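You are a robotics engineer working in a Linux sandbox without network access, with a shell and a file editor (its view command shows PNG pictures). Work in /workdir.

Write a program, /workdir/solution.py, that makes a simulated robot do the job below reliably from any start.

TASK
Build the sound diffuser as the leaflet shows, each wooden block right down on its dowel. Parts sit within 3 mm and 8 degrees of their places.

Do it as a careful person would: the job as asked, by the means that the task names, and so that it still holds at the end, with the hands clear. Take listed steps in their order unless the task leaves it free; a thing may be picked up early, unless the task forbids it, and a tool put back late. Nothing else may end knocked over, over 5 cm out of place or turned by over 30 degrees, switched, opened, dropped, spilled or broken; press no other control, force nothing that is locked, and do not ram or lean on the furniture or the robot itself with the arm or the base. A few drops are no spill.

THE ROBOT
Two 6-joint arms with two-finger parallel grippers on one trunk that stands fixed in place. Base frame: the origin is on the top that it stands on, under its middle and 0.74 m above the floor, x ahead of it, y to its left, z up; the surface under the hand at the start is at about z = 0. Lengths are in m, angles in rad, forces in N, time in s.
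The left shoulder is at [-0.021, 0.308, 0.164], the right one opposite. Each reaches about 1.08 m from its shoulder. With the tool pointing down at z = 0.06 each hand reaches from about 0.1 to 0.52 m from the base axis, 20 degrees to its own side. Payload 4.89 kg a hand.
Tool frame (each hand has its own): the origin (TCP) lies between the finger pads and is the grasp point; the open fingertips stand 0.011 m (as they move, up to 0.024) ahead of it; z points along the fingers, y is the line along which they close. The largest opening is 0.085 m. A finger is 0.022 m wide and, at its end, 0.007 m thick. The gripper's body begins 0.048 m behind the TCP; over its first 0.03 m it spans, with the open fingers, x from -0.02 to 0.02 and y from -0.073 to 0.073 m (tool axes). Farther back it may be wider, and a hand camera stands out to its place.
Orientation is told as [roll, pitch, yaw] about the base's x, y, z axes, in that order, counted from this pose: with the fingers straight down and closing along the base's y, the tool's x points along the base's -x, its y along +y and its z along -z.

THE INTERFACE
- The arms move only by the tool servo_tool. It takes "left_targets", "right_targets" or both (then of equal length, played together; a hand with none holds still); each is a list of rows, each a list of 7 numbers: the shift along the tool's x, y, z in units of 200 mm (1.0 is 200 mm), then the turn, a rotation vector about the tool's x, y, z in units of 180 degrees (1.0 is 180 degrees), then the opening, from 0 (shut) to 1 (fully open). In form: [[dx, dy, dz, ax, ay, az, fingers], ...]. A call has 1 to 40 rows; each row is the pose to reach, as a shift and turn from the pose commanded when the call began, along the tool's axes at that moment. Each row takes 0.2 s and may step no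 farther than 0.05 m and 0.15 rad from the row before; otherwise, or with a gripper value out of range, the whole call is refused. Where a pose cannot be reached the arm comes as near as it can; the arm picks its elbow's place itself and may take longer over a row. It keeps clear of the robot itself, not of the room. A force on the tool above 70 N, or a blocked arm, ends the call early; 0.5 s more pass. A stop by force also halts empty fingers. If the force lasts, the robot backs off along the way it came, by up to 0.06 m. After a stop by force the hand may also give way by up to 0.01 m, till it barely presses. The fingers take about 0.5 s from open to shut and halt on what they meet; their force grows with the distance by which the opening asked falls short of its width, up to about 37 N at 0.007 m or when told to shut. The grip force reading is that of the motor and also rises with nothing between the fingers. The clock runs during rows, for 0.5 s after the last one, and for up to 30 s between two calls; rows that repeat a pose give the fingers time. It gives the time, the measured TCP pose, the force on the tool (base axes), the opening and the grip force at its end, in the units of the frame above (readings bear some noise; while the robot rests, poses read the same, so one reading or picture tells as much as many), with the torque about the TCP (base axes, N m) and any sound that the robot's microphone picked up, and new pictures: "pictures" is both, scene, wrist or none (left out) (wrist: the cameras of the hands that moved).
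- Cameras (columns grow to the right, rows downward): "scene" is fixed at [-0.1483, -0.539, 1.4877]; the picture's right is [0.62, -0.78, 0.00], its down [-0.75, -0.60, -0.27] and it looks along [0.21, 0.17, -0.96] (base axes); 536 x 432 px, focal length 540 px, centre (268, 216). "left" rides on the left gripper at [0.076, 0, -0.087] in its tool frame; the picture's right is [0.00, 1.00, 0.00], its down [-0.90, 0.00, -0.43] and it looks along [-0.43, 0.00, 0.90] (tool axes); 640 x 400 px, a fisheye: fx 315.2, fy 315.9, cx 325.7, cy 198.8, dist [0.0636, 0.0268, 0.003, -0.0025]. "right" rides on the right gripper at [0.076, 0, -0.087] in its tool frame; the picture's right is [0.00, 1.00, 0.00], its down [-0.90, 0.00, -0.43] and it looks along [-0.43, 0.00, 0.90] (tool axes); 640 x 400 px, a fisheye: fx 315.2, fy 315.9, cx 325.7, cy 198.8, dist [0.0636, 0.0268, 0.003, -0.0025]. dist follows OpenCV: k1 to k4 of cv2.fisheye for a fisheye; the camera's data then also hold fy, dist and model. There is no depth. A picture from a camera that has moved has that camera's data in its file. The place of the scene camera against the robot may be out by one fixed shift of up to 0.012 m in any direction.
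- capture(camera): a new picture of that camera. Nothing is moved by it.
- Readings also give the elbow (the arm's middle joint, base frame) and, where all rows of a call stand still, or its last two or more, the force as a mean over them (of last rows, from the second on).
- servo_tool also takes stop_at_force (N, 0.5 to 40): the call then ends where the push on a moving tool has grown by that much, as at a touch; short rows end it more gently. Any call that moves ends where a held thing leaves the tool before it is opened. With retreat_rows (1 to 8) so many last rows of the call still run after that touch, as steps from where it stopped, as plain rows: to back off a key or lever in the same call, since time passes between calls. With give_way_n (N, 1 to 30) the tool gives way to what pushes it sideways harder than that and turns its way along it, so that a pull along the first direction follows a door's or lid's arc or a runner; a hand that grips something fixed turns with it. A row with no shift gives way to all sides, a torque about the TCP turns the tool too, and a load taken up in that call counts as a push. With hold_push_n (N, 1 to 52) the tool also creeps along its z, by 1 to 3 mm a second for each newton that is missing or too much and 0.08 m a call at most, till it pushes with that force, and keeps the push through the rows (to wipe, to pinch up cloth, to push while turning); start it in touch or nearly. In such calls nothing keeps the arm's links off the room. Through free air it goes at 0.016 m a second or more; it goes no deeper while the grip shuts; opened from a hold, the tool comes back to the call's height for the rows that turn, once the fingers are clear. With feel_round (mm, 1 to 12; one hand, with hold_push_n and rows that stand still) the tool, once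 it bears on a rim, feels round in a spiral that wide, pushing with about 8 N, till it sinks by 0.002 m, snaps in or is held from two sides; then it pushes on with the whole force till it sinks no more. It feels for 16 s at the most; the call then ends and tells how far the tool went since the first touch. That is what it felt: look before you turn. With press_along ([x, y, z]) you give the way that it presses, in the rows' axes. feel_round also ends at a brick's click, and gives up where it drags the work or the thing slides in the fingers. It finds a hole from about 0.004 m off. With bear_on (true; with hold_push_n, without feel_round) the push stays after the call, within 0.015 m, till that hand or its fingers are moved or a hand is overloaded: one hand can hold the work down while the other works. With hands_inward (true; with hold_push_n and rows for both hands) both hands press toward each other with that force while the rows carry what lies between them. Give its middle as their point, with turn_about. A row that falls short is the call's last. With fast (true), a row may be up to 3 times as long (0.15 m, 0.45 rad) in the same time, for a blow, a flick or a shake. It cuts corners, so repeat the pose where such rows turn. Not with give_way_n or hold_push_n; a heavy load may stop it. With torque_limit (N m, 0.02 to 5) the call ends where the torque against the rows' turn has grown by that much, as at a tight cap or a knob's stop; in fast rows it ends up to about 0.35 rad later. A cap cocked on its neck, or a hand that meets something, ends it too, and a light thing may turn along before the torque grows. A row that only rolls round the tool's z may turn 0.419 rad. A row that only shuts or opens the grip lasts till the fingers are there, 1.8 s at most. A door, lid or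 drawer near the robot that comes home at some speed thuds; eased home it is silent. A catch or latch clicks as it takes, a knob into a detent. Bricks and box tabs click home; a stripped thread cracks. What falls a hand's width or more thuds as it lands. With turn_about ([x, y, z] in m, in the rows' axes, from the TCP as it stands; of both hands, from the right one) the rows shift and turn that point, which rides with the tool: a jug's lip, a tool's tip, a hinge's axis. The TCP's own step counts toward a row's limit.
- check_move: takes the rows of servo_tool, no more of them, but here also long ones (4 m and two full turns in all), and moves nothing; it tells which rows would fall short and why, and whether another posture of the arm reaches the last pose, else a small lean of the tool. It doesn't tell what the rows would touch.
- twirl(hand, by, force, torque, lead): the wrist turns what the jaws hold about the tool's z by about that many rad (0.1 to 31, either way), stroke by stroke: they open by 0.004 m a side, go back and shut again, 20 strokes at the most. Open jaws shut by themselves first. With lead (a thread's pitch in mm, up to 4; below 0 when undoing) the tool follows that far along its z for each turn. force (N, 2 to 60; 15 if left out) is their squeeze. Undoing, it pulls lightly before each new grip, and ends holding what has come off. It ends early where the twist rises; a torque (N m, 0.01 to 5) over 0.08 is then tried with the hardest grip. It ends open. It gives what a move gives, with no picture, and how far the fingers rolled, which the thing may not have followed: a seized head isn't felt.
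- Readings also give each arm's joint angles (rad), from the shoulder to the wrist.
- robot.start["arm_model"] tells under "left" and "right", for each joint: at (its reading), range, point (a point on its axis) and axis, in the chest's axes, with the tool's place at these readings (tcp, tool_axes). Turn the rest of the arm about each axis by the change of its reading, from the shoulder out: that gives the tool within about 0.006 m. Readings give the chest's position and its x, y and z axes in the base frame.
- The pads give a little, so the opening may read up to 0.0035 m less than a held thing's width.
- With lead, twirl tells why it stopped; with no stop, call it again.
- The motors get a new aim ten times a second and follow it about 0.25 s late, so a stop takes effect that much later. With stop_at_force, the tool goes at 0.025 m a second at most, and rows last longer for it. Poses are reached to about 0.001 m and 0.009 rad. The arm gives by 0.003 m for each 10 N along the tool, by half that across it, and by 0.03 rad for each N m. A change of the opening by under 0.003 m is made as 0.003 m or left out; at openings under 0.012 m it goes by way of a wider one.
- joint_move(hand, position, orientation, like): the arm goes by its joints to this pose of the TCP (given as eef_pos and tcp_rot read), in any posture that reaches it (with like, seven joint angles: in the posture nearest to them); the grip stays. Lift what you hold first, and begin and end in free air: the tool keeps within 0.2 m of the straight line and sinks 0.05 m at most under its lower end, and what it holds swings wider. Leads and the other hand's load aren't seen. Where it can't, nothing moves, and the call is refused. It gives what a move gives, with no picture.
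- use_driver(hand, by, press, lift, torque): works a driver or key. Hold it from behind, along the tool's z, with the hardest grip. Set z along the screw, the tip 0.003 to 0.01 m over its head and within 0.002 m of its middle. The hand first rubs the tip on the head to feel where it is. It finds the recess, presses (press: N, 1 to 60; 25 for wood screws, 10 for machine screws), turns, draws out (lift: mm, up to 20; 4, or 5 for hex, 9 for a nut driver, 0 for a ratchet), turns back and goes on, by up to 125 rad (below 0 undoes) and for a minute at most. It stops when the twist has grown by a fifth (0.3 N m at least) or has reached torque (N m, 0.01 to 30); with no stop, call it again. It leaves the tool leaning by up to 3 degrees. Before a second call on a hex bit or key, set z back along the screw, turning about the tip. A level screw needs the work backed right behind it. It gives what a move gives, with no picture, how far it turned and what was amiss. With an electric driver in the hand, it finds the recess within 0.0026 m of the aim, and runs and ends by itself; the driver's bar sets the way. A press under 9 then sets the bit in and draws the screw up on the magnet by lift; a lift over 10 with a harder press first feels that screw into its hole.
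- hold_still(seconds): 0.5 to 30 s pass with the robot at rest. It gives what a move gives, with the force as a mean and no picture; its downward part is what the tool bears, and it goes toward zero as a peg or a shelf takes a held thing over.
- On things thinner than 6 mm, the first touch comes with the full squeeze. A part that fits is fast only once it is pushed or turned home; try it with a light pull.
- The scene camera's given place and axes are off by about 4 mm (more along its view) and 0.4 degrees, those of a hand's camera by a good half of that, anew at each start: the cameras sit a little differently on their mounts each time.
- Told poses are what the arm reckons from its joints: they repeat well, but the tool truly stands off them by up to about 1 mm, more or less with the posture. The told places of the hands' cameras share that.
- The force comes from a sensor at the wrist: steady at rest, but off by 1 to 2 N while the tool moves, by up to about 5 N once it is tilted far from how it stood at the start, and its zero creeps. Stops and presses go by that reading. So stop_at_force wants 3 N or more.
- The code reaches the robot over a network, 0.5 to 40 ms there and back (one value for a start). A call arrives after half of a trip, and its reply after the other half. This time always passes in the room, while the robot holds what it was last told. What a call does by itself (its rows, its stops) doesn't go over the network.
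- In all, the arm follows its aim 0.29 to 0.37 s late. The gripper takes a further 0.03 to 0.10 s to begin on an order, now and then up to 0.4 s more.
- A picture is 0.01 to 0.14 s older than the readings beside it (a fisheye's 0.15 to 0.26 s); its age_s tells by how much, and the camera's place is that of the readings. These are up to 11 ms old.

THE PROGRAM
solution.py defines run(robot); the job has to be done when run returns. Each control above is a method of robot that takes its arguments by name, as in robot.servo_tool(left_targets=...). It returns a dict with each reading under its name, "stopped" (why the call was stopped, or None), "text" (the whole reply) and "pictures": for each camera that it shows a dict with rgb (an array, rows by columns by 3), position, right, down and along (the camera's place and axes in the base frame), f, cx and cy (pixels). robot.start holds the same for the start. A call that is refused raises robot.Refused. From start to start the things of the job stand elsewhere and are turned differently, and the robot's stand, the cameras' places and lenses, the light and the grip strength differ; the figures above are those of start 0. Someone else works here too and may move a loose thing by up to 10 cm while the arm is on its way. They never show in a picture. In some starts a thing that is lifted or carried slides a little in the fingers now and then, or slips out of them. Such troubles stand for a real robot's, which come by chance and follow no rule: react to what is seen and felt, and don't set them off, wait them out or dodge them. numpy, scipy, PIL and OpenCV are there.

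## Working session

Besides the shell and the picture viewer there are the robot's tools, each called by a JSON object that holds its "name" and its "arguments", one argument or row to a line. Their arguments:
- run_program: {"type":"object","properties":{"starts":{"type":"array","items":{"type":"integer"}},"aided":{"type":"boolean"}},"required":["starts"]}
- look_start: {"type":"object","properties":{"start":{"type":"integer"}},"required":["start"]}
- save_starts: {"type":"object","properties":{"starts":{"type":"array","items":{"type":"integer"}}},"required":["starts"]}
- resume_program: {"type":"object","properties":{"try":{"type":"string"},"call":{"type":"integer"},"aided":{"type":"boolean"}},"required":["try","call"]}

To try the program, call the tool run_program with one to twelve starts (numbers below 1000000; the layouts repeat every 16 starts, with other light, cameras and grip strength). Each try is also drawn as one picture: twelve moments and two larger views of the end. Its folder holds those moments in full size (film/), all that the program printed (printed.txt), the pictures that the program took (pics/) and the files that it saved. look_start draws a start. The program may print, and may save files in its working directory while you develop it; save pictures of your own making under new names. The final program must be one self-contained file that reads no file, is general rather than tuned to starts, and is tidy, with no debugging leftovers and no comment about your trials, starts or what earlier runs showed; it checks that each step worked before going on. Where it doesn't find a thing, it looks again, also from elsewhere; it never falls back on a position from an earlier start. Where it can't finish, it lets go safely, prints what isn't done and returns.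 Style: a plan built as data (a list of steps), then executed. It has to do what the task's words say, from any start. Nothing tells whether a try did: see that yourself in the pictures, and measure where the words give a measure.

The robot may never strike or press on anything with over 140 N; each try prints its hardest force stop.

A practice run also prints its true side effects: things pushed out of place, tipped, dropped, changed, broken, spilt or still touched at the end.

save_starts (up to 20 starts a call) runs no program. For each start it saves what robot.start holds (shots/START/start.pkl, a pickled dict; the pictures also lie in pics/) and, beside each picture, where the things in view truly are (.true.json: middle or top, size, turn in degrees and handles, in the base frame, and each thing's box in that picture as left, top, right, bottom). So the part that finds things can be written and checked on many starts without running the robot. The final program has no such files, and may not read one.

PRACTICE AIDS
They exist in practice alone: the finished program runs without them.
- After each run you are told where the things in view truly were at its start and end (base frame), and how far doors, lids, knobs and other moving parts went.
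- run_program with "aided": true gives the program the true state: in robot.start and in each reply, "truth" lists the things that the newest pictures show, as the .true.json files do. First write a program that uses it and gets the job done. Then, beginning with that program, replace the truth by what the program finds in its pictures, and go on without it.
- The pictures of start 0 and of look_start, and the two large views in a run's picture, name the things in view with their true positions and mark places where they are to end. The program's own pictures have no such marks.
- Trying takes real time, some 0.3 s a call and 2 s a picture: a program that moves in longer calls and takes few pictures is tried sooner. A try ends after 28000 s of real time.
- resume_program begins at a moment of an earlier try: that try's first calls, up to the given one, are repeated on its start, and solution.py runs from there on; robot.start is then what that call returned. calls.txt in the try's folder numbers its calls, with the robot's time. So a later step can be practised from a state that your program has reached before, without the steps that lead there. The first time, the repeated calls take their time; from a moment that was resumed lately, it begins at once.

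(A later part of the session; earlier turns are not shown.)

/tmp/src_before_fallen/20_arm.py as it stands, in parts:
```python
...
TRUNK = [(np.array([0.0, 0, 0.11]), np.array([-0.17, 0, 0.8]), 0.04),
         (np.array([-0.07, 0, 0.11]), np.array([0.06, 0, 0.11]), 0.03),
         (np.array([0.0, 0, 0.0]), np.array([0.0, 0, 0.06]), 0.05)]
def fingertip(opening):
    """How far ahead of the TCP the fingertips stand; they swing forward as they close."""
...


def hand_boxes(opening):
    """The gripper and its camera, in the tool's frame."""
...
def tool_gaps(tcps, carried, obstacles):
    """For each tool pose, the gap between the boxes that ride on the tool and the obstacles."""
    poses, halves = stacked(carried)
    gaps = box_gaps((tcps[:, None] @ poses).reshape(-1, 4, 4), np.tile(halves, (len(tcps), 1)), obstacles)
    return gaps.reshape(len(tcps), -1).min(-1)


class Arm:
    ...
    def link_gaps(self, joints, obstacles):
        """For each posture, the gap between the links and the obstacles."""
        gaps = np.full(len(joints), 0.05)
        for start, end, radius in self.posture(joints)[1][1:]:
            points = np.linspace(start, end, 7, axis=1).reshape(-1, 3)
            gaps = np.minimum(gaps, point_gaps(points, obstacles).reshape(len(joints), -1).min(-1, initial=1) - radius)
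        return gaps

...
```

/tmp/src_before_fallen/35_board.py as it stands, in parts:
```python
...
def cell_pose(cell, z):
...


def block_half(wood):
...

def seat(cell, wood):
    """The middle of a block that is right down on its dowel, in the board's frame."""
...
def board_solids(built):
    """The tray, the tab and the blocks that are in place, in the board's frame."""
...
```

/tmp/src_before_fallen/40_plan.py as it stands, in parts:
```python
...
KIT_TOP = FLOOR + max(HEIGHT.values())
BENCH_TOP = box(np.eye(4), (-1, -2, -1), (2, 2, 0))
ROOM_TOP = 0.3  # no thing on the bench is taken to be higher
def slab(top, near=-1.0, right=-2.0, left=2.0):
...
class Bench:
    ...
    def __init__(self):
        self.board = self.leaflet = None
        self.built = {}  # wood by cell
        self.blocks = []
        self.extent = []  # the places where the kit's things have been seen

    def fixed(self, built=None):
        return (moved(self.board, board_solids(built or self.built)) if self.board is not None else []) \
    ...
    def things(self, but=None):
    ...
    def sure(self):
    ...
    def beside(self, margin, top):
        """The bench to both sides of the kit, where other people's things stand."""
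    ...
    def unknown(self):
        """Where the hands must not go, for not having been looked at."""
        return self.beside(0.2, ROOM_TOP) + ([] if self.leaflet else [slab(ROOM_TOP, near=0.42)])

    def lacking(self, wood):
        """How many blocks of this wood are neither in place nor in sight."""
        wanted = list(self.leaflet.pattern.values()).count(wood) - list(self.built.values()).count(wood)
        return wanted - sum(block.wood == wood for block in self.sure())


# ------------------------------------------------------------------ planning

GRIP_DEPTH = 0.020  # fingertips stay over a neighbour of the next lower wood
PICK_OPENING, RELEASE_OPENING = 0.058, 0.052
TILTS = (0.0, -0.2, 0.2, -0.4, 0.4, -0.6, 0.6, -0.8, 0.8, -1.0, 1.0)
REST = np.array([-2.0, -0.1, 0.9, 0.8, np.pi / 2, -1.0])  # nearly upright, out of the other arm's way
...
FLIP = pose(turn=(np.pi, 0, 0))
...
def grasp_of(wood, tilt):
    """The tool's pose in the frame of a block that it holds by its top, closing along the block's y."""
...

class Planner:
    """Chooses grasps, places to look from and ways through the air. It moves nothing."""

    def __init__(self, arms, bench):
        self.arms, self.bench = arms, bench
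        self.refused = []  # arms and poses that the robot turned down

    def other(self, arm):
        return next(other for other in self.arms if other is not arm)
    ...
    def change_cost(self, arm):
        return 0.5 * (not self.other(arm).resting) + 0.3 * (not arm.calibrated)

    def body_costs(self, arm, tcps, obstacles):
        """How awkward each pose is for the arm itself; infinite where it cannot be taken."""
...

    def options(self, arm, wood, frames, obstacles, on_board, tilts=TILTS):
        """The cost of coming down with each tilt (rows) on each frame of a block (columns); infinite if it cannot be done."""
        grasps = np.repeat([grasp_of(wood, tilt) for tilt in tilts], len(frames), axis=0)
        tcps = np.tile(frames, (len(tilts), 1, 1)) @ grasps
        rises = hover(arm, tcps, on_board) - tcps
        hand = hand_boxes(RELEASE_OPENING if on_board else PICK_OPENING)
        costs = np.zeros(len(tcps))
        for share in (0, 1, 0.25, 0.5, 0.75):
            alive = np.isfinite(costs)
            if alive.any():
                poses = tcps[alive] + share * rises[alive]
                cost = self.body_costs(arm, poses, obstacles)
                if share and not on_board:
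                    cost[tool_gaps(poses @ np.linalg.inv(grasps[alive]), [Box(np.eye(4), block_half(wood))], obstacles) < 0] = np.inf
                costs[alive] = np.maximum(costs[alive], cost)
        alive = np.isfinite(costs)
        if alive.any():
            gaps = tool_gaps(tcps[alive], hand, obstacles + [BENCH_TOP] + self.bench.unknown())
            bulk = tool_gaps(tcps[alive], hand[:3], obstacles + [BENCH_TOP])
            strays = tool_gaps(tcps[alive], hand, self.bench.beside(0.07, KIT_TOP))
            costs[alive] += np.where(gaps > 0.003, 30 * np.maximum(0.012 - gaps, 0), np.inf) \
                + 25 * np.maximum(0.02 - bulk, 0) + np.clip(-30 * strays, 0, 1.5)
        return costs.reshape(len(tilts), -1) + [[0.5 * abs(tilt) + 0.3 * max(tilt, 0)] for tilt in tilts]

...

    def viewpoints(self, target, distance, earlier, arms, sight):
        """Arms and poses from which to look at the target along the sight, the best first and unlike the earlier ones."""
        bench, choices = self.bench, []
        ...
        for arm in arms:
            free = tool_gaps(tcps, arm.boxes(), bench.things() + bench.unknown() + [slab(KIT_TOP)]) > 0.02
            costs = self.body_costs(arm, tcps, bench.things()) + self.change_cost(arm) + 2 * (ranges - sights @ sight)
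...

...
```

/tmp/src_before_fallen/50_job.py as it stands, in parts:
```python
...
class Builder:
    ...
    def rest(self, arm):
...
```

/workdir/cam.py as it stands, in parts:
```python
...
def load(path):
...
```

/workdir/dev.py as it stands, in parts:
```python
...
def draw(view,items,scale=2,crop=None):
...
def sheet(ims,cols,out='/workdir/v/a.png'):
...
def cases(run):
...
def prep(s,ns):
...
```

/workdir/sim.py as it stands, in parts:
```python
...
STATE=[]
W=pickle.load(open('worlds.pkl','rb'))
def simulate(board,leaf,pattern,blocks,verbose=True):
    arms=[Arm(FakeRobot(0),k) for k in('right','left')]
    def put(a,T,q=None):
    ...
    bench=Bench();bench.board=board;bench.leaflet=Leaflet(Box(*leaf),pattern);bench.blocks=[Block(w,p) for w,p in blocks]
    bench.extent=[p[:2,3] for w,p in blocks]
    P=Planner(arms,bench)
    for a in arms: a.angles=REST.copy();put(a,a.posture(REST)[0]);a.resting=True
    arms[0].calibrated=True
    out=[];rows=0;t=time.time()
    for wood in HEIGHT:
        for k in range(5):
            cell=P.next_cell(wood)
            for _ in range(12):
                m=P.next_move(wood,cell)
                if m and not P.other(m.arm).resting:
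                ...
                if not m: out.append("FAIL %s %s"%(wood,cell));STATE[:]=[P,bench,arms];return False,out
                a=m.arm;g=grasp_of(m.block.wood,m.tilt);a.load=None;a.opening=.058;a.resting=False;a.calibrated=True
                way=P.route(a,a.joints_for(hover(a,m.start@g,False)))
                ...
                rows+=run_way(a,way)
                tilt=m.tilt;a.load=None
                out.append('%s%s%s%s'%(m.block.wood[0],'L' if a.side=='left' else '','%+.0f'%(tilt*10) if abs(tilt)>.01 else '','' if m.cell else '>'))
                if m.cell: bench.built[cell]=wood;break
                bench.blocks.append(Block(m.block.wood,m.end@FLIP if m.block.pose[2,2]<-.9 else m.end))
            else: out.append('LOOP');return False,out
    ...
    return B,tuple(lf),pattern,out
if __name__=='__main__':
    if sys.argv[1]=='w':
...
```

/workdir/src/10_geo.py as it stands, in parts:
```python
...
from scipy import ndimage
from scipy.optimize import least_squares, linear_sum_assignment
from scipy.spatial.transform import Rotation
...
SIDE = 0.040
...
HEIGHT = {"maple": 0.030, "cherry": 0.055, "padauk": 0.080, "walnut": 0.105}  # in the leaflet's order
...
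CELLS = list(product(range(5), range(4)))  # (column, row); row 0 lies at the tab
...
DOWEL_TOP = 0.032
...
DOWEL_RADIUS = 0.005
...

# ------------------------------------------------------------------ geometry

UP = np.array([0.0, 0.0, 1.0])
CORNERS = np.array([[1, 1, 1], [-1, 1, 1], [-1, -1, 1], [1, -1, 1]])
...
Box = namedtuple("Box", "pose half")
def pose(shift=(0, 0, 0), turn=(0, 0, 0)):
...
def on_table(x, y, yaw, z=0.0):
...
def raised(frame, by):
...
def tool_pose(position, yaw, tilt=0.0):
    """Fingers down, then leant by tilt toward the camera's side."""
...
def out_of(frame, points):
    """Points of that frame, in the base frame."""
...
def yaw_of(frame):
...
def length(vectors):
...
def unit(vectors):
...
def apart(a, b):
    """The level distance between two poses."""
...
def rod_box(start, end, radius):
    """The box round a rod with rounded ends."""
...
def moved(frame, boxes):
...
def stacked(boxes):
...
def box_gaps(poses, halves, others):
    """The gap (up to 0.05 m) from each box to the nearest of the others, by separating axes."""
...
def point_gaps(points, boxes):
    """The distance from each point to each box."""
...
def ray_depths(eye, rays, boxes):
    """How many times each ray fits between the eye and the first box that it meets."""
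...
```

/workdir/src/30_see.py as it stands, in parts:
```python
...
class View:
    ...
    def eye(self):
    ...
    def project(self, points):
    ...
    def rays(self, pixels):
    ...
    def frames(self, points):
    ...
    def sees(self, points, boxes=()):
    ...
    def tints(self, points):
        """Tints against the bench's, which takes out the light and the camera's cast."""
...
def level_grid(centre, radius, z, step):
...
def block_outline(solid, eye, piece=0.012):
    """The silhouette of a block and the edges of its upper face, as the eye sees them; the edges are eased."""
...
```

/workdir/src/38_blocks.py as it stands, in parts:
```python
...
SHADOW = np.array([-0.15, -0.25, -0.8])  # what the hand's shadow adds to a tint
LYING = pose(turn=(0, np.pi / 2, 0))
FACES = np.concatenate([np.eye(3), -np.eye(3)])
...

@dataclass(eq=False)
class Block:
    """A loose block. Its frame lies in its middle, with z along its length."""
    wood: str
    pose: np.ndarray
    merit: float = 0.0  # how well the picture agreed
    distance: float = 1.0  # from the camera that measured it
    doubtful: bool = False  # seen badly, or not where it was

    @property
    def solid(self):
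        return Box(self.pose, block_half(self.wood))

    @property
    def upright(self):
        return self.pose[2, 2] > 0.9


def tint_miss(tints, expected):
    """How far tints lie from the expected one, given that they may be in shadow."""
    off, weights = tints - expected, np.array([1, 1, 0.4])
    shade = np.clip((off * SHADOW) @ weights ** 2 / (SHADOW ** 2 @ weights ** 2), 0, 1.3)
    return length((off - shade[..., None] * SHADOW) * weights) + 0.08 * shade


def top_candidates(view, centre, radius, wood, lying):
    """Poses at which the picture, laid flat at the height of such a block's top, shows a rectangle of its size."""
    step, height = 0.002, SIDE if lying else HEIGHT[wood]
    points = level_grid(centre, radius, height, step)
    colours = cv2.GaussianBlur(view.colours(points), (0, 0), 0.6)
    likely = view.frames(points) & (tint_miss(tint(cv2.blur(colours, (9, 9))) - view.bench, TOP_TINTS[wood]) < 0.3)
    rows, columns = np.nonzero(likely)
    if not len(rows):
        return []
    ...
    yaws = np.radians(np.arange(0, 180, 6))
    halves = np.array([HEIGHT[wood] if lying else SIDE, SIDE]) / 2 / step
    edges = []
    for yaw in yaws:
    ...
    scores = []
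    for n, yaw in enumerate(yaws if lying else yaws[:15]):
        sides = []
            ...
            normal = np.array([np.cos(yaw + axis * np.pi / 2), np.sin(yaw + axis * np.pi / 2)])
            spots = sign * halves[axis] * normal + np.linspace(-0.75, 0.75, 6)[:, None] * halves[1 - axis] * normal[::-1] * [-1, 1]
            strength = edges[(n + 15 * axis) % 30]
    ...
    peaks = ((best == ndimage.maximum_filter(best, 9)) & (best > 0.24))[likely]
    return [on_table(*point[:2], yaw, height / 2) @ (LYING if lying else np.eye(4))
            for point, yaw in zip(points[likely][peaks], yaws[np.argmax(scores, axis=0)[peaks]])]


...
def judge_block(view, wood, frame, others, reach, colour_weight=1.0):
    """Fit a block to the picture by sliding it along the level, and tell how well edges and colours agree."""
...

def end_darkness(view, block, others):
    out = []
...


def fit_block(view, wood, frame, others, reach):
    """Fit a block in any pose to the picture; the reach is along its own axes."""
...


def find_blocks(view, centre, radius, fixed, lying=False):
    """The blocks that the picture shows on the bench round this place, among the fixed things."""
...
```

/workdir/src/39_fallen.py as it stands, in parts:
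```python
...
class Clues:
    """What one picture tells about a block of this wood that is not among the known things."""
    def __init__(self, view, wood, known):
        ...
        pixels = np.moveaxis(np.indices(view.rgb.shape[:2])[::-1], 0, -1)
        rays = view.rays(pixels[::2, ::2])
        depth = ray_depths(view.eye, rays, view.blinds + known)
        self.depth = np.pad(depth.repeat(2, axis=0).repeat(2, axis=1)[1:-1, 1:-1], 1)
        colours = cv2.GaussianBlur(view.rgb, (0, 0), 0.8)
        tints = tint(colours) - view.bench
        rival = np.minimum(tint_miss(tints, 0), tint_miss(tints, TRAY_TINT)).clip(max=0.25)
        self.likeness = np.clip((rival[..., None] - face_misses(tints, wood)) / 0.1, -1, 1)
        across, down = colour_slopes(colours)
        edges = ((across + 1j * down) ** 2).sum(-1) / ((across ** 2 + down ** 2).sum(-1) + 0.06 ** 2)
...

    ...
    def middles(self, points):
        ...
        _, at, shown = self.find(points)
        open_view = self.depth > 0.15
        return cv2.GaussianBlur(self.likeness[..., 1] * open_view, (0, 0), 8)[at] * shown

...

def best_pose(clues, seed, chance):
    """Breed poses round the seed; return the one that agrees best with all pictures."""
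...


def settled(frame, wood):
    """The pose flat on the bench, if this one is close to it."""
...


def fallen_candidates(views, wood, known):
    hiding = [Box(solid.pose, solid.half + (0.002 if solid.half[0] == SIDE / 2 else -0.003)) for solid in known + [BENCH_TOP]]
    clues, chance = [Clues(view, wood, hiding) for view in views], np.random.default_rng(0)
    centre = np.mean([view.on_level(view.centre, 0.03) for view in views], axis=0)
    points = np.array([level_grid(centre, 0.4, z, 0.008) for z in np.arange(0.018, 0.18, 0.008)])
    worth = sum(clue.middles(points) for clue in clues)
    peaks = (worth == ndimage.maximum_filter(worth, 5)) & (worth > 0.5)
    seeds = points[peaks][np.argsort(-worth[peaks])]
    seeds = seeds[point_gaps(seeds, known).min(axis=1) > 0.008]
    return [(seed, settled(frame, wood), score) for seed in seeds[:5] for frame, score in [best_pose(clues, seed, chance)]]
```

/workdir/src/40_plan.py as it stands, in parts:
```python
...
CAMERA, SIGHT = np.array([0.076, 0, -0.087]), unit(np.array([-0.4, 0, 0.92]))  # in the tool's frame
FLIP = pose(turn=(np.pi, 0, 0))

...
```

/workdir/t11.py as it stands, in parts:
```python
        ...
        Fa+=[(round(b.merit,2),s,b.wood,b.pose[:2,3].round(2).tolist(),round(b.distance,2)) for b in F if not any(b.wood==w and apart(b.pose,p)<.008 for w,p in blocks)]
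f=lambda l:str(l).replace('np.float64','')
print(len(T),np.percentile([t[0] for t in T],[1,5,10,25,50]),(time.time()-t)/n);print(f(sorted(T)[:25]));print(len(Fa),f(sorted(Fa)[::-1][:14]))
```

```bash
cd /workdir; python3 - <<'E'
p='/workdir/src/38_blocks.py';s=open(p).read()
old=s[s.index('@dataclass'):s.index('def tint_miss')]
new='''@dataclass(eq=False)
class Block:
    """A loose block. Its frame lies in its middle, with z along its length and the hole toward -z."""
    wood: str
    pose: np.ndarray
    merit: float = 0.0  # how well the picture agreed
    distance: float = 1.0  # from the camera that measured it
    doubtful: bool = False  # seen badly, or perhaps no longer there
    proof: float = 0.0  # of which end has the hole

    @property
    def solid(self):
        return Box(self.pose, block_half(self.wood))

    @property
    def standing(self):
        return self.pose[2, 2] > 0.99 and self.pose[2, 3] < HEIGHT[self.wood] / 2 + 0.005

    def note_ends(self, view, others):
        """Look for the hole, a dark spot in one end, and turn the frame round if it is in the other."""
        for sign in (1, -1):
            rings = np.concatenate([0.002 * CORNERS, 0.009 * CORNERS]) * [1, 1, 0]
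            spots = out_of(self.pose, rings + sign * HEIGHT[self.wood] / 2 * UP)
            facing = unit(view.eye - spots.mean(0)) @ self.pose[:3, 2] * sign
            if facing > 0.45 and view.sees(spots, others).all():
                brightness = view.tints(spots)[:, 2]
                darkness = np.sort(brightness[4:])[1] - brightness[:4].mean()
                self.proof = min(self.proof - sign * facing * np.clip((darkness - 0.22) / 0.15, -1, 3), 1.2)
        if self.proof < 0:
            self.pose, self.proof = self.pose @ FLIP, min(-self.proof, 1.2)


'''
s=s.replace(old,new).replace('LYING = pose(turn=(0, np.pi / 2, 0))','FLIP = pose(turn=(np.pi, 0, 0))')
s=s.replace(s[s.index('def end_darkness'):s.index('def fit_block')],'')
s=s.replace('''def top_candidates(view, centre, radius, wood, lying):
    """Poses at which the picture, laid flat at the height of such a block's top, shows a rectangle of its size."""
    step, height = 0.002, SIDE if lying else HEIGHT[wood]
    points = level_grid(centre, radius, height, step)''','''def top_candidates(view, centre, radius, wood):
    """Poses at which the picture, laid flat at the height of such a block's top, shows a square of its size."""
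    step = 0.002
    points = level_grid(centre, radius, HEIGHT[wood], step)''')
s=s.replace('''    halves = np.array([HEIGHT[wood] if lying else SIDE, SIDE]) / 2 / step
''','').replace('enumerate(yaws if lying else yaws[:15])','enumerate(yaws[:15])')
s=s.replace('''spots = sign * halves[axis] * normal + np.linspace(-0.75, 0.75, 6)[:, None] * halves[1 - axis] * normal[::-1] * [-1, 1]''',
'''spots = (sign * normal + np.outer(np.linspace(-0.75, 0.75, 6), normal[::-1] * [-1, 1])) * SIDE / 2 / step''')
s=s.replace('''    return [on_table(*point[:2], yaw, height / 2) @ (LYING if lying else np.eye(4))
''','''    return [on_table(*point[:2], yaw, HEIGHT[wood] / 2)
''')
old=s[s.index('def find_blocks'):]
new='''def find_standing(view, centre, radius, known, hints):
    """The blocks that one picture shows standing round this place, or where the hints have them."""
    guesses = [(wood, frame) for wood in HEIGHT for frame in top_candidates(view, centre, radius, wood) if frame[0, 3] > -0.1]
    guesses += [(hint.wood, hint.pose) for hint in hints if hint.standing]
    found = []
    for block in sorted((judge_block(view, *guess, known, 0.003) for guess in guesses), key=lambda block: -block.merit):
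        others = known + [other.solid for other in found]
        if block.merit > 0.25 and box_gaps(*stacked([block.solid]), others)[0] > -0.004:
            block = judge_block(view, block.wood, block.pose, others, 0.002)
            block.doubtful = block.merit < 0.37 + 0.8 * block.distance
            if block.merit > 0.5:
                found.append(block)
    return found


'''
s=s.replace(old,new)
open(p,'w').write(s)

p='/workdir/src/39_fallen.py';s=open(p).read()
old=s[s.index('def best_pose'):s.index('def settled')]
new='''def best_pose(clues, wood, seed, known):
    """Breed poses round the seed. Return the best agreement with all pictures, and its pose."""
    chance, half = np.random.default_rng(0), block_half(wood)
    core = np.outer((-1, 0, 1), (half[2] - half.min()) * UP)
    middles, turns = seed + chance.normal(0, 0.008, (5000, 3)), Rotation.random(5000, chance)
    for step in range(15):
        axes = turns.as_matrix()
        room = point_gaps((core @ axes.transpose(0, 2, 1) + middles[:, None]).reshape(-1, 3), known).reshape(len(axes), -1).min(-1)
        scores = sum(clue.scores(middles, axes, step // 5) for clue in clues) - 200 * np.maximum(half.min() - 0.005 - room, 0)
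        best = np.argsort(-scores)[:int(200 * 0.8 ** step)]
        parents = np.resize(best, 1000)
        spread = 0.85 ** step * chance.random((1000, 1)) * (np.arange(1000) >= len(best))[:, None]
        middles = middles[parents] + 0.008 * spread * chance.normal(size=(1000, 3))
        turns = Rotation.from_rotvec(0.3 * spread * chance.normal(size=(1000, 3))) * turns[parents]
    return scores.max(), settled(pose(middles[0], turns[0].as_rotvec()), wood)


'''
s=s.replace(old,new)
old=s[s.index('def fallen_candidates'):]
new='''def fallen_candidates(views, wood, known):
    """Scores and poses for a block of this wood, from the places where its colour gathers."""
    solids = [Box(solid.pose, solid.half + (0.002 if solid.half[0] == SIDE / 2 else -0.004)) for solid in known + [BENCH_TOP]]
    clues = [Clues(view, wood, solids) for view in views]
    points = np.array([level_grid(views[-1].eye * [0.5, 1, 0], 0.5, z, 0.008) for z in np.arange(0.018, 0.18, 0.008)])
    worth = sum(clue.middles(points) for clue in clues)
    worth[worth > 0.5] *= point_gaps(points[worth > 0.5], solids).min(axis=1) > 0.012
    peaks = (worth == ndimage.maximum_filter(worth, 5)) & (worth > 0.5)
    seeds, candidates = points[peaks][np.argsort(-worth[peaks])], []
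    while len(seeds) and len(candidates) < 5:
        near = [solid for solid, gap in zip(solids, point_gaps(seeds[:1], solids)[0]) if gap < 0.1]
        candidates.append(best_pose([clue for clue in clues if clue.view.frames(seeds[0])], wood, seeds[0], near + [BENCH_TOP]))
        seeds = seeds[1:][point_gaps(seeds[1:], [Box(candidates[-1][1], block_half(wood))])[:, 0] > 0]
    return candidates


def find_fallen(views, woods, known):
    """Blocks of these woods in any pose. Those that only one picture shows well are doubtful."""
    guesses = [(score, wood, frame) for wood in woods for score, frame in fallen_candidates(views, wood, known)]
    found = []
    for _, wood, frame in sorted(guesses, key=lambda guess: -guess[0]):
        others = known + [other.solid for other in found]
        block, *rest = sorted((judge_block(view, wood, frame, others, 0.002) for view in views), key=lambda block: -block.merit)
        if block.merit > 0.55 and box_gaps(*stacked([block.solid]), others)[0] > -0.01:
            block.doubtful = not rest or rest[0].merit < 0.62 or block.merit < 0.7
            found.append(block)
    return found


'''
s=s.replace(old,new)
open(p,'w').write(s)
p='/workdir/src/10_geo.py';s=open(p).read()
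s=s.replace('from scipy.optimize import least_squares, linear_sum_assignment','from scipy.optimize import least_squares')
open(p,'w').write(s)
E
cat > t32.py <<'E'
exec(open('dev.py').read())
ims=[];ALL=[]
for s in sys.argv[2:]:
    for wood,xy,ns in cases('014_start'+s):
        vs,b=prep(s,ns[:3]);t=time.time()
        for x in b.blocks:
            if length(x.pose[:2,3]-xy)<.2: x.doubtful=True
        K=b.fixed()+[x.solid for x in b.sure()];F=[]
        for v in vs:
            f=[x for x in find_standing(v,xy,.33,K,[x for x in b.blocks if x.doubtful]) if not x.doubtful];K+=[x.solid for x in f];F+=f
        C=find_fallen(vs,[wood],K)
        for x in F+C:
            for v in vs: x.note_ends(v,[k for k in K if apart(k.pose,x.pose)>1e-3])
        print(s,wood,ns[0],'t%.0f'%(time.time()-t),'st',' '.join(x.wood[0]+'^'*int(x.pose[2,2]<0) for x in F),'|',' | '.join('%s z%.2f %.2f%s p%.1f'%((c.pose[:3,3]*1e3).astype(int),c.pose[2,2],c.merit,'?'*int(c.doubtful),c.proof) for c in C),flush=True)
        ALL.append((s,ns,b.board,b.built,b.leaflet and tuple(b.leaflet.solid),[(x.wood,x.pose) for x in b.sure()+F+C if not x.doubtful]))
pickle.dump(ALL,open('/workdir/cand_%s.pkl'%sys.argv[1],'wb'))
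E
export OMP_NUM_THREADS=1; python3 t32.py a 0 1 2 4 > o0 2>&1 & python3 t32.py b 6 7 9 12 > o1 2>&1; wait; cat o0 o1 | sed 's/, /,/g; s/  */ /g; s/\[ /[/g'
```

```text
0 padauk 81 t15 st p w | [279 -278 66] z0.01 0.84 p0.0
0 walnut 89 t17 st w | [305 -476 20] z-0.00 0.91 p0.0
0 padauk 97 t15 st p | [279 -281 67] z-0.04 0.92 p0.0 | [1 -144 21] z-0.02 0.57? p0.0
0 walnut 105 t16 st w w^ | [303 -473 20] z-0.00 0.87 p0.0
1 cherry 33 t17 st w w c c^ c | 
1 cherry 41 t18 st c^ w w | [343 92 20] z0.00 0.91 p0.0
2 cherry 70 t13 st w | [191 -470 20] z0.00 0.88 p0.0
2 padauk 78 t17 st w | 
2 cherry 86 t16 st w | [190 -470 20] z0.00 0.91 p0.3 | [396 -358 20] z0.00 0.84 p0.0
2 walnut 94 t19 st w w p | [160 -300 50] z-0.13 0.91 p1.2
4 maple 27 t15 st p p w | [219 -454 20] z0.00 0.83 p1.2
4 cherry 35 t14 st w c p | [359 -173 38] z0.87 0.93 p1.2 | [409 -139 78] z0.99 0.64? p1.2
4 maple 43 t16 st p | [313 -260 41] z-0.00 0.92 p0.0
4 cherry 51 t15 st m p c^ | [352 -173 34] z0.82 0.60? p0.7
6 maple 35 t17 st m c w p c | 
6 padauk 43 t17 st p w m | [402 -160 39] z-0.42 0.84 p0.0
6 cherry 51 t18 st m p c w c | [235 -5 67] z0.02 0.92 p1.2
6 padauk 59 t18 st m c p w c p^ | [403 -161 37] z0.50 0.79 p0.0
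7 walnut 91 t15 st w | [403 -182 59] z-0.68 0.93 p1.2
7 walnut 99 t15 st w | [356 -150 103] z-0.19 0.80 p0.0
7 walnut 107 t14 st | [313 -208 116] z-0.00 0.80 p1.2 | [357 -150 102] z-0.30 0.86? p0.0
7 walnut 115 t15 st | [312 -208 116] z0.02 0.84 p0.0 | [360 -150 91] z-0.18 0.86 p0.0
9 walnut 105 t14 st w | 
9 walnut 113 t18 st w | [301 -456 51] z-0.81 0.90 p1.2
9 walnut 121 t13 st | [242 -144 20] z0.00 0.89 p0.0 | [76 -197 20] z-0.00 0.90 p0.6 | [160 -200 134] z-0.58 0.71? p0.0
9 walnut 129 t13 st w w | 
12 cherry 57 t15 st c p w c c p w | 
12 padauk 65 t16 st w w p | [313 -112 20] z-0.00 0.84 p0.6
12 cherry 73 t13 st | 
12 padauk 81 t15 st c w | [327 -440 20] z0.00 0.86 p0.0
```

```bash
cd /workdir; cat > t34.py <<'E'
exec(open('dev.py').read())
vs,b=prep('6',[35,36,37,38,39,40]);K=b.fixed()+[x.solid for x in b.sure()];ims=[]
for V in (vs[:3],vs[:4],vs):
    C=fallen_candidates(V,'maple',K)
    print([(round(s,1),(f[:3,3]*1e3).round(),f[2,2].round(2),[round(judge_block(v,'maple',f,K,.002).merit,1) for v in V]) for s,f in C])
f=min(C,key=lambda c:length(c[1][:2,3]-[.234,-.024]))[1]
for v in vs:
    u=v.project(f[:3,3]).astype(int);ims.append(draw(v,[(block_outline(Box(f,block_half('maple')),v.eye)[:,::2],'lime')],2,(u[0]-50,u[1]-50,u[0]+50,u[1]+50)))
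sheet(ims,6)
E
python3 t34.py | sed 's/np.float64//g; s/array//g'
```

```text
[((2.5), ([192.,  16.,  67.]), (-0.37), [(0.6), (0.3), (0.3)]), ((2.0), ([233., -20.,  61.]), (0.85), [(0.2), (0.3), (0.4)]), ((4.1), ([208.,  92.,  15.]), (-1.0), [(0.9), (0.9), (0.8)]), ((1.9), ([ 238., -105.,   63.]), (-0.33), [(0.2), (0.4), (0.3)]), ((2.0), ([199., -10.,  92.]), (-0.38), [(0.3), (0.4), (0.2)])]
[((5.4), ([207.,  92.,  15.]), (-1.0), [(0.9), (0.9), (0.8), (0.6)]), ((2.4), ([234., -21.,  60.]), (-0.56), [(0.4), (0.2), (0.2), (0.3)]), ((2.7), ([196.,  18.,  60.]), (-0.63), [(0.3), (0.2), (0.2), (0.9)]), ((2.4), ([313., -15.,  61.]), (0.6), [(0.4), (0.1), (0.7), (0.2)]), ((2.3), ([ 238., -101.,   62.]), (0.42), [(0.4), (0.2), (0.5), (0.2)])]
[((7.2), ([207.,  91.,  15.]), (-1.0), [(0.9), (0.9), (0.8), (0.6), (0.8), (0.9)]), ((3.6), ([233., -21.,  60.]), (-0.52), [(0.2), (0.1), (0.4), (0.4), (0.4), (0.2)]), ((2.9), ([ 240., -100.,   60.]), (-0.77), [(0.4), (0.2), (0.3), (0.2), (0.3), (0.4)]), ((2.7), ([194.,  19.,  60.]), (-0.7), [(0.2), (0.1), (0.5), (0.4), (0.1), (0.1)]), ((2.8), ([315., -15.,  61.]), (-0.33), [(0.6), (0.2), (0.2), (0.2), (0.0), (0.3)])]
```

View /workdir/v/a.png

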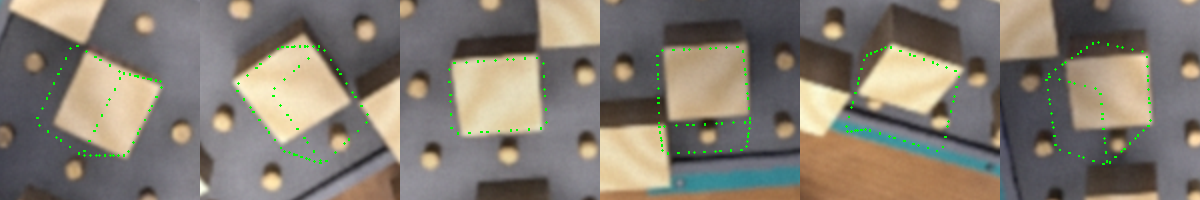

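```bash
cd /workdir; python3 - <<'E'
p='/workdir/src/39_fallen.py';s=open(p).read()
s=s.replace('''        rays = view.rays(pixels[::2, ::2])
        depth = ray_depths(view.eye, rays, view.blinds + known)
        self.depth = np.pad(depth.repeat(2, axis=0).repeat(2, axis=1)[1:-1, 1:-1], 1)
''','''        twins = [solid for solid in known if np.allclose(solid.half, self.half, atol=0.003)]
        depth, twin_depth = (ray_depths(view.eye, view.rays(pixels[::2, ::2]), boxes).repeat(2, axis=0).repeat(2, axis=1)
                             for boxes in (view.blinds + known, twins))
        self.depth = np.pad(depth[1:-1, 1:-1], 1)
''')
s=s.replace('''/ 0.1, -1, 1)
''','''/ 0.1, -1, (twin_depth > depth)[..., None])
''')
s=s.replace('''        open_view = self.depth > 0.15
        return cv2.GaussianBlur(self.likeness[..., 1] * open_view, (0, 0), 8)[at] * shown''','''        return cv2.GaussianBlur(self.likeness[..., 1] * (self.depth > 0.15), (0, 0), 8)[at] * shown''')
open(p,'w').write(s)

p='/workdir/src/40_plan.py';s=open(p).read()
s=s.replace('''        """Where the hands must not go, for not having been looked at."""
        return self.beside(0.2, ROOM_TOP) + ([] if self.leaflet else [slab(ROOM_TOP, near=0.42)])
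''','''        """Where the hands must not go, for not having been looked at."""
        return self.beside(0.2, ROOM_TOP) + ([] if self.leaflet else [slab(ROOM_TOP, near=0.42)])

    def ceiling(self):
        """Ways through the air keep above this. A block that is missing may lie on top of the others."""
        return slab(KIT_TOP + SIDE * (self.fall is not None))

    def dowels(self):
        half = np.array([DOWEL_RADIUS, DOWEL_RADIUS, DOWEL_TOP / 2])
        return [Box(self.board @ cell_pose(cell, half[2]), half) for cell in CELLS if cell not in self.built]

    def free_cells(self, wood):
        return [cell for cell in CELLS if self.leaflet.pattern[cell] == wood and cell not in self.built]
''')
s=s.replace('''        self.extent = []  # the places where the kit's things have been seen
''','''        self.extent = []  # the places where the kit's things have been seen
        self.fall = None  # where a block fell, till it has been looked for
''')
s=s.replace('''        wanted = list(self.leaflet.pattern.values()).count(wood) - list(self.built.values()).count(wood)
        return wanted - sum''','''        return len(self.free_cells(wood)) - sum''')
old=s[s.index('TILTS = '):s.index('class Planner')]
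new='''PAD = 0.009  # from the fingertip to the middle of the grip
MOST_LEAN = 1.05
REST = np.array([-2.0, -0.1, 0.9, 0.8, np.pi / 2, -1.0])  # nearly upright, out of the other arm's way
CAMERA, SIGHT = np.array([0.076, 0, -0.087]), unit(np.array([-0.4, 0, 0.92]))  # in the tool's frame
STANDING, LYING, ON_HEAD = [0], [np.pi / 2, -np.pi / 2], [np.pi]  # a block's turns about the line that the fingers close along

# Take the block with this grasp from the frame start to the frame end; cell is None for a place on the bench.
Move = namedtuple("Move", "cost arm block grasp start end cell")


def grasp_at(height, tilt, back=0.0):
    """The tool's pose in the frame of a block that it holds this high, closing along the block's y."""
    return tool_pose((0, 0, height), 0, tilt) @ pose((0, 0, PAD - fingertip(SIDE) - back))


def top_grasps(wood):
    """The grasps by which a block can be set on its dowel among the others."""
    return np.array([grasp_at(HEIGHT[wood] / 2 - GRIP_DEPTH + PAD * np.cos(tilt) + 0.011 * abs(np.sin(tilt)), tilt)
                     for tilt in np.linspace(-1, 1, 11)])


def hold_depths(wood, grasps):
    """How far inside the block's outline the middle of the grip lies."""
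    middles = grasps @ (0, 0, fingertip(SIDE) - PAD, 1)
    return (block_half(wood) - abs(middles[:, :3])).min(axis=1)


def all_grasps(wood):
    """Grasps from all round, at the ends and along the block, deep and shallow."""
    heights = np.linspace(-1, 1, int(HEIGHT[wood] / 0.025) | 3) * (HEIGHT[wood] / 2 - 0.011)
    tilts = np.linspace(-np.pi, np.pi, 32, endpoint=False)
    grasps = np.array([grasp_at(*values) for values in product(heights, tilts, (0, 0.009, 0.017))])
    fits = tool_gaps(grasps, hand_boxes(SIDE), [Box(np.eye(4), block_half(wood))]) > -0.001
    return grasps[fits & (hold_depths(wood, grasps) > 0.0019)]


def grasps_for(block):
    return top_grasps(block.wood) if block.standing else all_grasps(block.wood)


def quarters(frames):
    """Each frame of a block with the three that only differ by quarter turns about its length."""
    return (frames[..., None, :, :] @ np.array([pose(turn=(0, 0, n * np.pi / 2)) for n in range(4)])).reshape(-1, 4, 4)


def resting(wood, x, y, yaw, turn):
    """The frame of a block that rests on the bench."""
    frame = on_table(x, y, yaw) @ pose(turn=(0, turn, 0))
    return raised(frame, abs(frame[2, :3]) @ block_half(wood))


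def lean_costs(tcps):
    """The hand had best point down, and rather lean its camera down than up."""
    leans = np.arccos(np.clip(-tcps[:, 2, 2], -1, 1))
    return np.where((leans < MOST_LEAN) & (abs(tcps[:, 2, 1]) < 0.75), 0.5 * leans + 0.3 * np.maximum(tcps[:, 2, 0], 0), np.inf)


def suited(wood, grasps, turns):
    """Tell for each grasp whether it can set the block on a free bench in one of these turns."""
    tcps = np.concatenate([resting(wood, 0, 0, 0, turn) @ grasps for turn in turns])
    fine = np.isfinite(lean_costs(tcps)) & (tool_gaps(tcps, hand_boxes(PICK_OPENING), [BENCH_TOP]) > 0.004)
    return fine.reshape(len(turns), -1).any(axis=0)


def hover(arm, tcps, on_board):
    """The poses above these at which the hand and its block clear the whole kit.

    Over the bench the way up keeps between the fingers' faces, and close to the arm's
    own base it slants as the hand leans, round the shoulder.
    """
    result = raised(tcps, KIT_TOP + 0.02)
    if not on_board:
        across, rise = tcps[..., :2, 1], np.clip(tcps[..., 2:3, 1], -0.75, 0.75)
        result[..., :2, 3] -= (KIT_TOP + 0.02) * across * rise / (1 - rise ** 2)
        result[..., :2, 3] -= 0.11 * tcps[..., :2, 2] * (length(tcps[..., :2, 3] - arm.base[:2]) < 0.18)[..., None]
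    return result


'''
s=s.replace(old,new)
s=s.replace("0.5 * (not self.other(arm).resting) + 0.3 * (not arm.calibrated)","0.5 * (not self.other(arm).resting) + 3 * (not arm.calibrated)")
old=s[s.index('    def options('):s.index('    def viewpoints(')]
new='''    def options(self, arm, wood, frames, grasps, obstacles, on_board):
        """The cost of coming down with each grasp (rows) on each frame of a block (columns); infinite if it cannot be done."""
        tcps = (frames @ grasps[:, None]).reshape(-1, 4, 4)
        rises = hover(arm, tcps, on_board) - tcps
        hand = hand_boxes(RELEASE_OPENING if on_board else PICK_OPENING)
        costs, worst = lean_costs(tcps), np.zeros(len(tcps))
        alive = np.isfinite(costs)
        gaps = tool_gaps(tcps[alive], hand, obstacles + [BENCH_TOP] + self.bench.unknown() + self.bench.dowels() * (not on_board))
        costs[alive] += np.where(gaps > 0.0025, 30 * np.maximum(0.012 - gaps, 0), np.inf)
        for share in (0, 1, 0.08, 0.25, 0.5, 0.75):
            alive = np.nonzero(np.isfinite(costs + worst))[0]
            poses = tcps[alive] + share * rises[alive]
            worst[alive] = np.maximum(worst[alive], self.body_costs(arm, poses, obstacles))
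            if share and not on_board:
                solid = Box(np.eye(4), block_half(wood) - 0.004 * (share < 0.1))
                gaps = tool_gaps(poses @ np.linalg.inv(grasps[alive // len(frames)]), [solid], obstacles)
                worst[alive[np.minimum(gaps + 0.002, tool_gaps(poses, hand, obstacles)) < 0]] = np.inf
        alive = np.isfinite(costs + worst)
        bulk = tool_gaps(tcps[alive], hand[:3], obstacles + [BENCH_TOP])
        strays = tool_gaps(tcps[alive], hand, self.bench.beside(0.07, KIT_TOP))
        costs[alive] += 25 * np.maximum(0.02 - bulk, 0) + np.clip(-30 * strays, 0, 1.5)
        return (costs + worst).reshape(len(grasps), len(frames)) + 30 * np.maximum(0.011 - hold_depths(wood, grasps), 0)[:, None]

    def best_frame(self, move, frames, on_board):
        """The frame for the block that suits the move's arm and grasp best, or None."""
        costs = self.options(move.arm, move.block.wood, frames, move.grasp[None], self.bench.things(move.block), on_board)[0]
        return frames[costs.argmin()] if np.isfinite(costs).any() else None

    def moves(self, block, start, ends, grasps, cell=None):
        """The moves that bring the block from the start to each of the ends, the cheapest first."""
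        moves, starts, obstacles = [], quarters(start), self.bench.things(block)
        for arm in self.arms:
            picks = self.options(arm, block.wood, starts, grasps, obstacles, False)
            best = [n for n in np.argsort(picks.min(axis=1))[:16] if np.isfinite(picks[n]).any()]
            if best:
                costs = picks[best].min(axis=1)[:, None] + self.options(arm, block.wood, ends, grasps[best], obstacles, cell is not None)
                moves += [Move(cost + self.change_cost(arm), arm, block, grasps[n], starts[picks[n].argmin()], end, cell)
                          for end, cost, n in zip(ends, costs.min(axis=0), np.take(best, costs.argmin(axis=0))) if np.isfinite(cost)]
        return sorted(moves, key=lambda move: move.cost)

    def can_take(self, wood, frames, grasps, obstacles, on_board=False):
        """Tell for each frame of a block whether a hand can come down on it."""
        costs = [self.options(arm, wood, quarters(frames), grasps, obstacles, on_board) for arm in self.arms]
        return np.isfinite(costs).any(axis=(0, 1)).reshape(-1, 4).any(axis=1)

    def next_cell(self, wood):
        """The free cell of this wood to fill first: going backward, the one that best bears being last drops out."""
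        bench = self.bench
        cells = bench.free_cells(wood)

        def cost_if_last(cell):
            place = bench.board @ seat(cell, wood)
            obstacles = bench.fixed({**bench.built, **{other: wood for other in cells if other != cell}})
            return min(self.options(arm, wood, quarters(place), top_grasps(wood), obstacles, True).min()
                       + 5 * apart(place, pose(arm.base)) for arm in self.arms)

        while len(cells) > 1:
            cells.remove(min(cells, key=cost_if_last))
        return cells[0]

    def next_move(self, wood, cell):
        """The move that fills the cell, or else one that must come before it. Fallen blocks are stood up first."""
        bench = self.bench
        fallen = sorted((block for block in bench.sure() if not block.standing), key=lambda block: -block.pose[2, 3])
        move = first(map(self.set_aside, fallen)) or first(self.clear_way(block.wood, block.pose, block) for block in fallen)
        if move:
            return move
        place = bench.board @ seat(cell, wood)
        blocks = [block for block in bench.sure() if block.wood == wood and block.standing]

        def to_place(block, frame):
            return self.moves(block, frame, quarters(place), top_grasps(wood), cell)

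        moves = [move for block in blocks for move in to_place(block, block.pose)]
        if moves:
            move = min(moves, key=lambda move: move.cost + self.convenience(move.start))
            return self.rescue(move) or move
        return first(self.set_aside(block, lambda spot: to_place(block, spot)) for block in blocks) \\
            or self.clear_way(wood, place) or first(self.clear_way(wood, block.pose, block) for block in blocks)

    def convenience(self, frame):
        """Blocks that lie far from the board, or behind a shoulder, are best taken early."""
        arm = min(self.arms, key=lambda arm: length(arm.base - self.bench.board[:3, 3]))
        x, y, _ = (frame[:3, 3] - arm.base) * arm.mirror
        return 1.5 * (min(np.arctan2(y, x), 0) - apart(frame, self.bench.board))

    def rescue(self, move):
        """Set aside a block that no arm could get at any more after this move."""
        bench = self.bench
        then, at_last = bench.fixed({**bench.built, move.cell: move.block.wood}), bench.fixed(bench.leaflet.pattern)
        return first(self.set_aside(block, lambda spot: self.can_take(block.wood, spot, top_grasps(block.wood), at_last)[0])
                     for block in bench.sure() if block is not move.block and block.standing
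                     and not self.can_take(block.wood, block.pose, top_grasps(block.wood), then)[0])

    def clear_way(self, wood, frame, own=None):
        """Set aside a loose block that keeps the hand from this one, or from this place on the board."""
        bench, frames = self.bench, quarters(frame)
        grasps, others = grasps_for(own) if own else top_grasps(wood), [block for block in bench.sure() if block is not own]
        if not others or self.can_take(wood, frame, grasps, bench.things(own), not own)[0]:
            return None
        costs = np.min([self.options(arm, wood, frames, grasps, bench.fixed(), not own) for arm in self.arms], axis=0)
        tcps = (frames @ grasps[:, None])[np.isfinite(costs)]
        blocked = np.array([tool_gaps(tcps, hand_boxes(PICK_OPENING), [block.solid]) < 0.005 for block in others]).T
        ranking = np.argsort(costs[np.isfinite(costs)] + blocked.sum(axis=1))
        hindrances = dict.fromkeys(others[n] for n in np.nonzero(blocked[ranking])[1])
        return first(self.set_aside(block, lambda spot: apart(spot, frame) > 0.17) for block in hindrances)

    def free_spots(self, block, turns):
        """Frames for the block on the kit's part of the bench, those with most room first."""
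        (near, right), (far, left) = np.min(self.bench.extent, axis=0), np.max(self.bench.extent, axis=0)
        reach = (HEIGHT[block.wood] if turns == LYING else SIDE) / 2
        points = np.array(list(product(np.arange(near, far, 0.03), np.arange(right, left, 0.03), [SIDE / 2])))
        bases = [rod_box(arm.base * [1, 1, 0], arm.base, 0.13) for arm in self.arms] + [rod_box(*rod) for rod in TRUNK]
        room = point_gaps(points, self.bench.things(block) + bases).min(axis=1)
        worth = np.minimum(room, 0.12) - 0.05 * length(points - block.pose[:3, 3])
        worth[room < np.hypot(reach, SIDE / 2) + 0.007] = -1
        spots = []
        while worth.max() > -1 and len(spots) < 360 // len(turns) ** 2:
            point = points[np.argmax(worth)]
            worth[length(points - point) < 0.05] = -1
            spots += [resting(block.wood, *point[:2], yaw, turn) for yaw in np.radians(np.arange(0, 360, 30)) for turn in turns]
        return np.array(spots).reshape(-1, 4, 4)

    def set_aside(self, block, suits=None):
        """A move that stands the block on a free spot that suits, or else brings a fallen block nearer to standing."""
        wood, grasps = block.wood, grasps_for(block)
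        stages = [(STANDING, None)] if block.standing else [(STANDING, None), (LYING, STANDING), (LYING, LYING), (ON_HEAD, LYING)]
        for turns, next_turns in stages:
            moves = self.moves(block, block.pose, self.free_spots(block, turns), grasps[suited(wood, grasps, turns)])
            next_grasps = grasps[suited(wood, grasps, next_turns)] if next_turns else None
            move = first(move for move in moves[:60 if next_turns else None] if (not suits or suits(move.end))
                         and (not next_turns or self.can_take(wood, move.end, next_grasps, self.bench.things(block))[0]))
            if move:
                return move
        return None

'''
s=s.replace(old,new)
s=s.replace("bench.unknown() + [slab(KIT_TOP)]","bench.unknown() + [bench.ceiling()]").replace("air = things + self.bench.unknown() + [bench.ceiling()]","air = things + self.bench.unknown() + [self.bench.ceiling()]")
open(p,'w').write(s)

p='/workdir/src/10_geo.py';s=open(p).read()
s=s.replace('''# ------------------------------------------------------------------ geometry
''','''def first(things):
    """The first of these that is something, or None."""
    return next(filter(None, things), None)


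# ------------------------------------------------------------------ geometry
''')
open(p,'w').write(s)
p='/workdir/src/20_arm.py';s=open(p).read()
s=s.replace("return gaps.reshape(len(tcps), -1).min(-1)","return gaps.reshape(len(tcps), len(carried)).min(-1)")
s=s.replace("point_gaps(points, obstacles).reshape(len(joints), -1).min(-1, initial=1) - radius","point_gaps(points, obstacles).min(-1, initial=1).reshape(-1, 7).min(-1) - radius")
open(p,'w').write(s)

p='/workdir/sim.py';s=open(p).read()
s=s.replace("arms[0].calibrated=True","arms[0].calibrated=arms[1].calibrated=True;bench.built=dict(built)").replace("blocks,verbose=True)","blocks,built={},only_fallen=False)")
s=s.replace("for k in range(5):\n","while bench.free_cells(wood):\n").replace("for _ in range(12):\n","for _ in range(16):\n                if only_fallen and all(b.standing for b in bench.blocks): out.append('t %.0f'%(time.time()-t));return True,out\n")
s=s.replace("g=grasp_of(m.block.wood,m.tilt)","g=m.grasp").replace("tilt=m.tilt;","tilt=np.arcsin((m.end@g)[2,0]);")
s=s.replace("'' if m.cell else '>'))","'' if m.cell else '>'+'^~ '[round(m.end[2,2])+1].strip()))").replace("m.end@FLIP if m.block.pose[2,2]<-.9 else m.end","m.end")
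s=s.replace("bench.extent=[p[:2,3] for w,p in blocks]","bench.extent=[p[:2,3] for w,p in (extent or blocks)]").replace("only_fallen=False)","only_fallen=False,extent=None)")
open(p,'w').write(s)
E
grep -n "ceiling" src/40_plan.py | cut -c1-150; time ./simall.sh
```

```text
41:    def ceiling(self):
329:            free = tool_gaps(tcps, arm.boxes(), bench.things() + bench.unknown() + [bench.ceiling()]) > 0.02
344:        air = things + self.bench.unknown() + [self.bench.ceiling()]
0 m m m m-2 m+4 c c-2 c c-2 c-4 p p p p p w w w w w-2 rows 975 t 51
1 m m mL mL+2 c-6> m+8> m c c c c cL pL p p p p+2 w w w w w rows 1399 t 52
2 m m m-2 p> m+2 p> p-2> m-4 c c-6 c c c-2 p p-2 p p p w w w-6 w-2 w-6 rows 963 t 56
3 m m-2 m-4 m+6 m-4 c c c c-4 c-4 p-2 p p-2 p w-6> p-2 w-6 w+4 w-10> w w w-8 rows 999 t 43
4 m-2 m m-2 m mL c c-2 c c c-4 p p p p-2 p w w w w w rows 1061 t 49
5 m m-2 m m-2 m-2 c c-2 c c-4 c-2 p p p-4 p p-2 w-4 w-4 w-4 w w-10 rows 1127 t 37
6 m m m-2 mL m+4 c c c-2 c-4 c+6 p p p p p-2 w w w w w rows 1013 t 45
7 m m m m m+4 c c c-4 c c-6 p p p p p w w w w w rows 958 t 46
8 m m m+4 m-2 m-2 c c c c-2 c-4 p p p p p-2 w w-8 w-4 w w rows 837 t 41
9 m-4 m-2 m-2 mL m+6> m-2 c c-2 c c c-6 p p p p p w w w w w rows 1184 t 51
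10 m m m-2 mL-4> m-2 c-2> m+4 c c c c c> c-4 p p p p p> p-4 w-2 w-2 w-4 w-2 w rows 1377 t 51
11 m m m+2 m-4 p> p> c-2> m-4 c-2 c c c w> c-2 p p p p w> p-2 w-2 w w w+8 w-10> w rows 1170 t 58
12 m+2 m m-2 mL c-2> m-2> m-4 c c c c c-4 p-2> w> p-4 p p p [rest 0.1] pL wL wL wL wL-2 w-8 rows 1525 t 59
13 m m+6 m m m+2 c c c c-2 c-4 p p p p p w w w w w-2 rows 914 t 40
14 m m-2 m-2 mL cL> mL cL cL cL cL c-2 p p p p p w w w w w rows 1104 t 49
15 m m m-2 m-6 m-2 c c-4 c c-2 c-2 p p p p p-2 w-4 w-4 w w-2 w rows 1075 t 42
real	6m32.392s
user	11m50.209s
sys	0m2.769s
```

```bash
cd /workdir; sed -i 's/int(HEIGHT\[wood\] \/ 0.025) | 3/2 * round(HEIGHT[wood] \/ SIDE) + 1/' src/40_plan.py
cat > simf.py <<'E'
import sys
src=open('sim.py').read();exec(src[:src.rindex("if __name__")])
if sys.argv[1] in 'ab':
  for s,ns,board,built,leaf,blocks in pickle.load(open('cand_%s.pkl'%sys.argv[1],'rb')):
    w=W[int(s)];board=on_table(*board[:2,3],yaw_of(board))
    ok,out=simulate(board,leaf,w[2],blocks,built,True,w[3]);left=[(b.wood,b.pose[:3,3].round(3),b.pose[2,2].round(2)) for b in STATE[1].blocks if not b.standing] if STATE else ''
    print(s,ns[0],' '.join(out),left,flush=True)
else:
  for seed in range(int(sys.argv[1]),int(sys.argv[2])):
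    r=np.random.default_rng(seed);board,leaf,pattern,blocks=W[seed%16];blocks=sorted(blocks,key=lambda b:(HEIGHT[b[0]],r.random()))
    k=r.integers(20);built={}
    for w,p in blocks[:k]: built[[c for c in CELLS if pattern[c]==w and c not in built][0]]=w
    w,p=blocks[k];rest=blocks[k+1:]
    bases=[rod_box(np.array([.06,y,0]),np.array([.06,y,.1]),.075) for y in(-.42,.42)]+[rod_box(*x) for x in TRUNK]
    while True:
        c=p[:2,3]+(board[:2,3]-p[:2,3])*r.random()**3+r.normal(size=2)*.06
        q=resting(w,*c,r.uniform(-3.14,3.14),r.choice([1,1,1,2])*np.pi/2)
        if -.03<c[0]<.56 and box_gaps(q[None],block_half(w)[None],moved(board,board_solids(built))+[Box(*leaf)]+bases+[Box(b,block_half(v)) for v,b in rest])[0]>0: break
    ok,out=simulate(board,leaf,pattern,rest+[(w,q)],built,True,blocks);left=[(b.wood,b.pose[:3,3].round(3),b.pose[2,2].round(2)) for b in STATE[1].blocks if not b.standing]
    print(seed,w[0],'~' if abs(q[2,2])<.5 else '^',c.round(2),' '.join(out),left or '',flush=True)
E
python3 - <<'E'
p='/workdir/sim.py';s=open(p).read()
s=s.replace("    P=Planner(arms,bench)\n","    P=Planner(arms,bench);STATE[:]=[P,bench,arms]\n")
open(p,'w').write(s)
E
export OMP_NUM_THREADS=1; timeout 560 python3 simf.py a > o0 2>&1 & timeout 560 python3 simf.py b > o1 2>&1; wait; cat o0 o1 | sed 's/np.float64//g; s/array//g' | cut -c1-200
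```

```text
0 81 pL+10> t 2 []
0 89 w>~ wL+10> t 4 []
0 97 pL+10> t 3 []
0 105 w+6>~ w-10> w-10> t 8 []
1 33 cL-4>^ cL+10>~ c-6> t 7 []
1 41 c+10>~ c+10> c-8> t 5 []
2 70 c-6> t 1 []
2 78 t 0 []
2 86 c>~ c-6> c-8> t 6 []
2 94 w-2>~ w-10> t 5 []
4 27 p> m+6>~ m+10> t 6 []
4 35 c-4> t 6 []
4 43 mL+8> t 2 []
4 51 cL+10>~ c+10> t 3 []
6 35 t 0 []
6 43 p+4>~ pL+10> t 3 []
6 51 c-10> t 1 []
6 59 p+10>~ p-10> p-10> t 1 []
7 91 w-8>~ w-10> t 6 []
7 99 w>~ w+10> t 6 []
7 107 w-10> t 6 []
7 115 w-10> w-2>~ w-10> t 10 []
9 105 t 1 []
9 113 w-8>~ w-10> t 5 []
9 121 wL-10> wL+10> t 6 []
9 129 t 2 []
12 57 c>~ c-6> t 3 []
12 65 p>~ p+10> c>~ c+10> t 5 []
12 73 c>~ c+10> t 4 []
12 81 p-10> c>~ c-6> t 6 []
```

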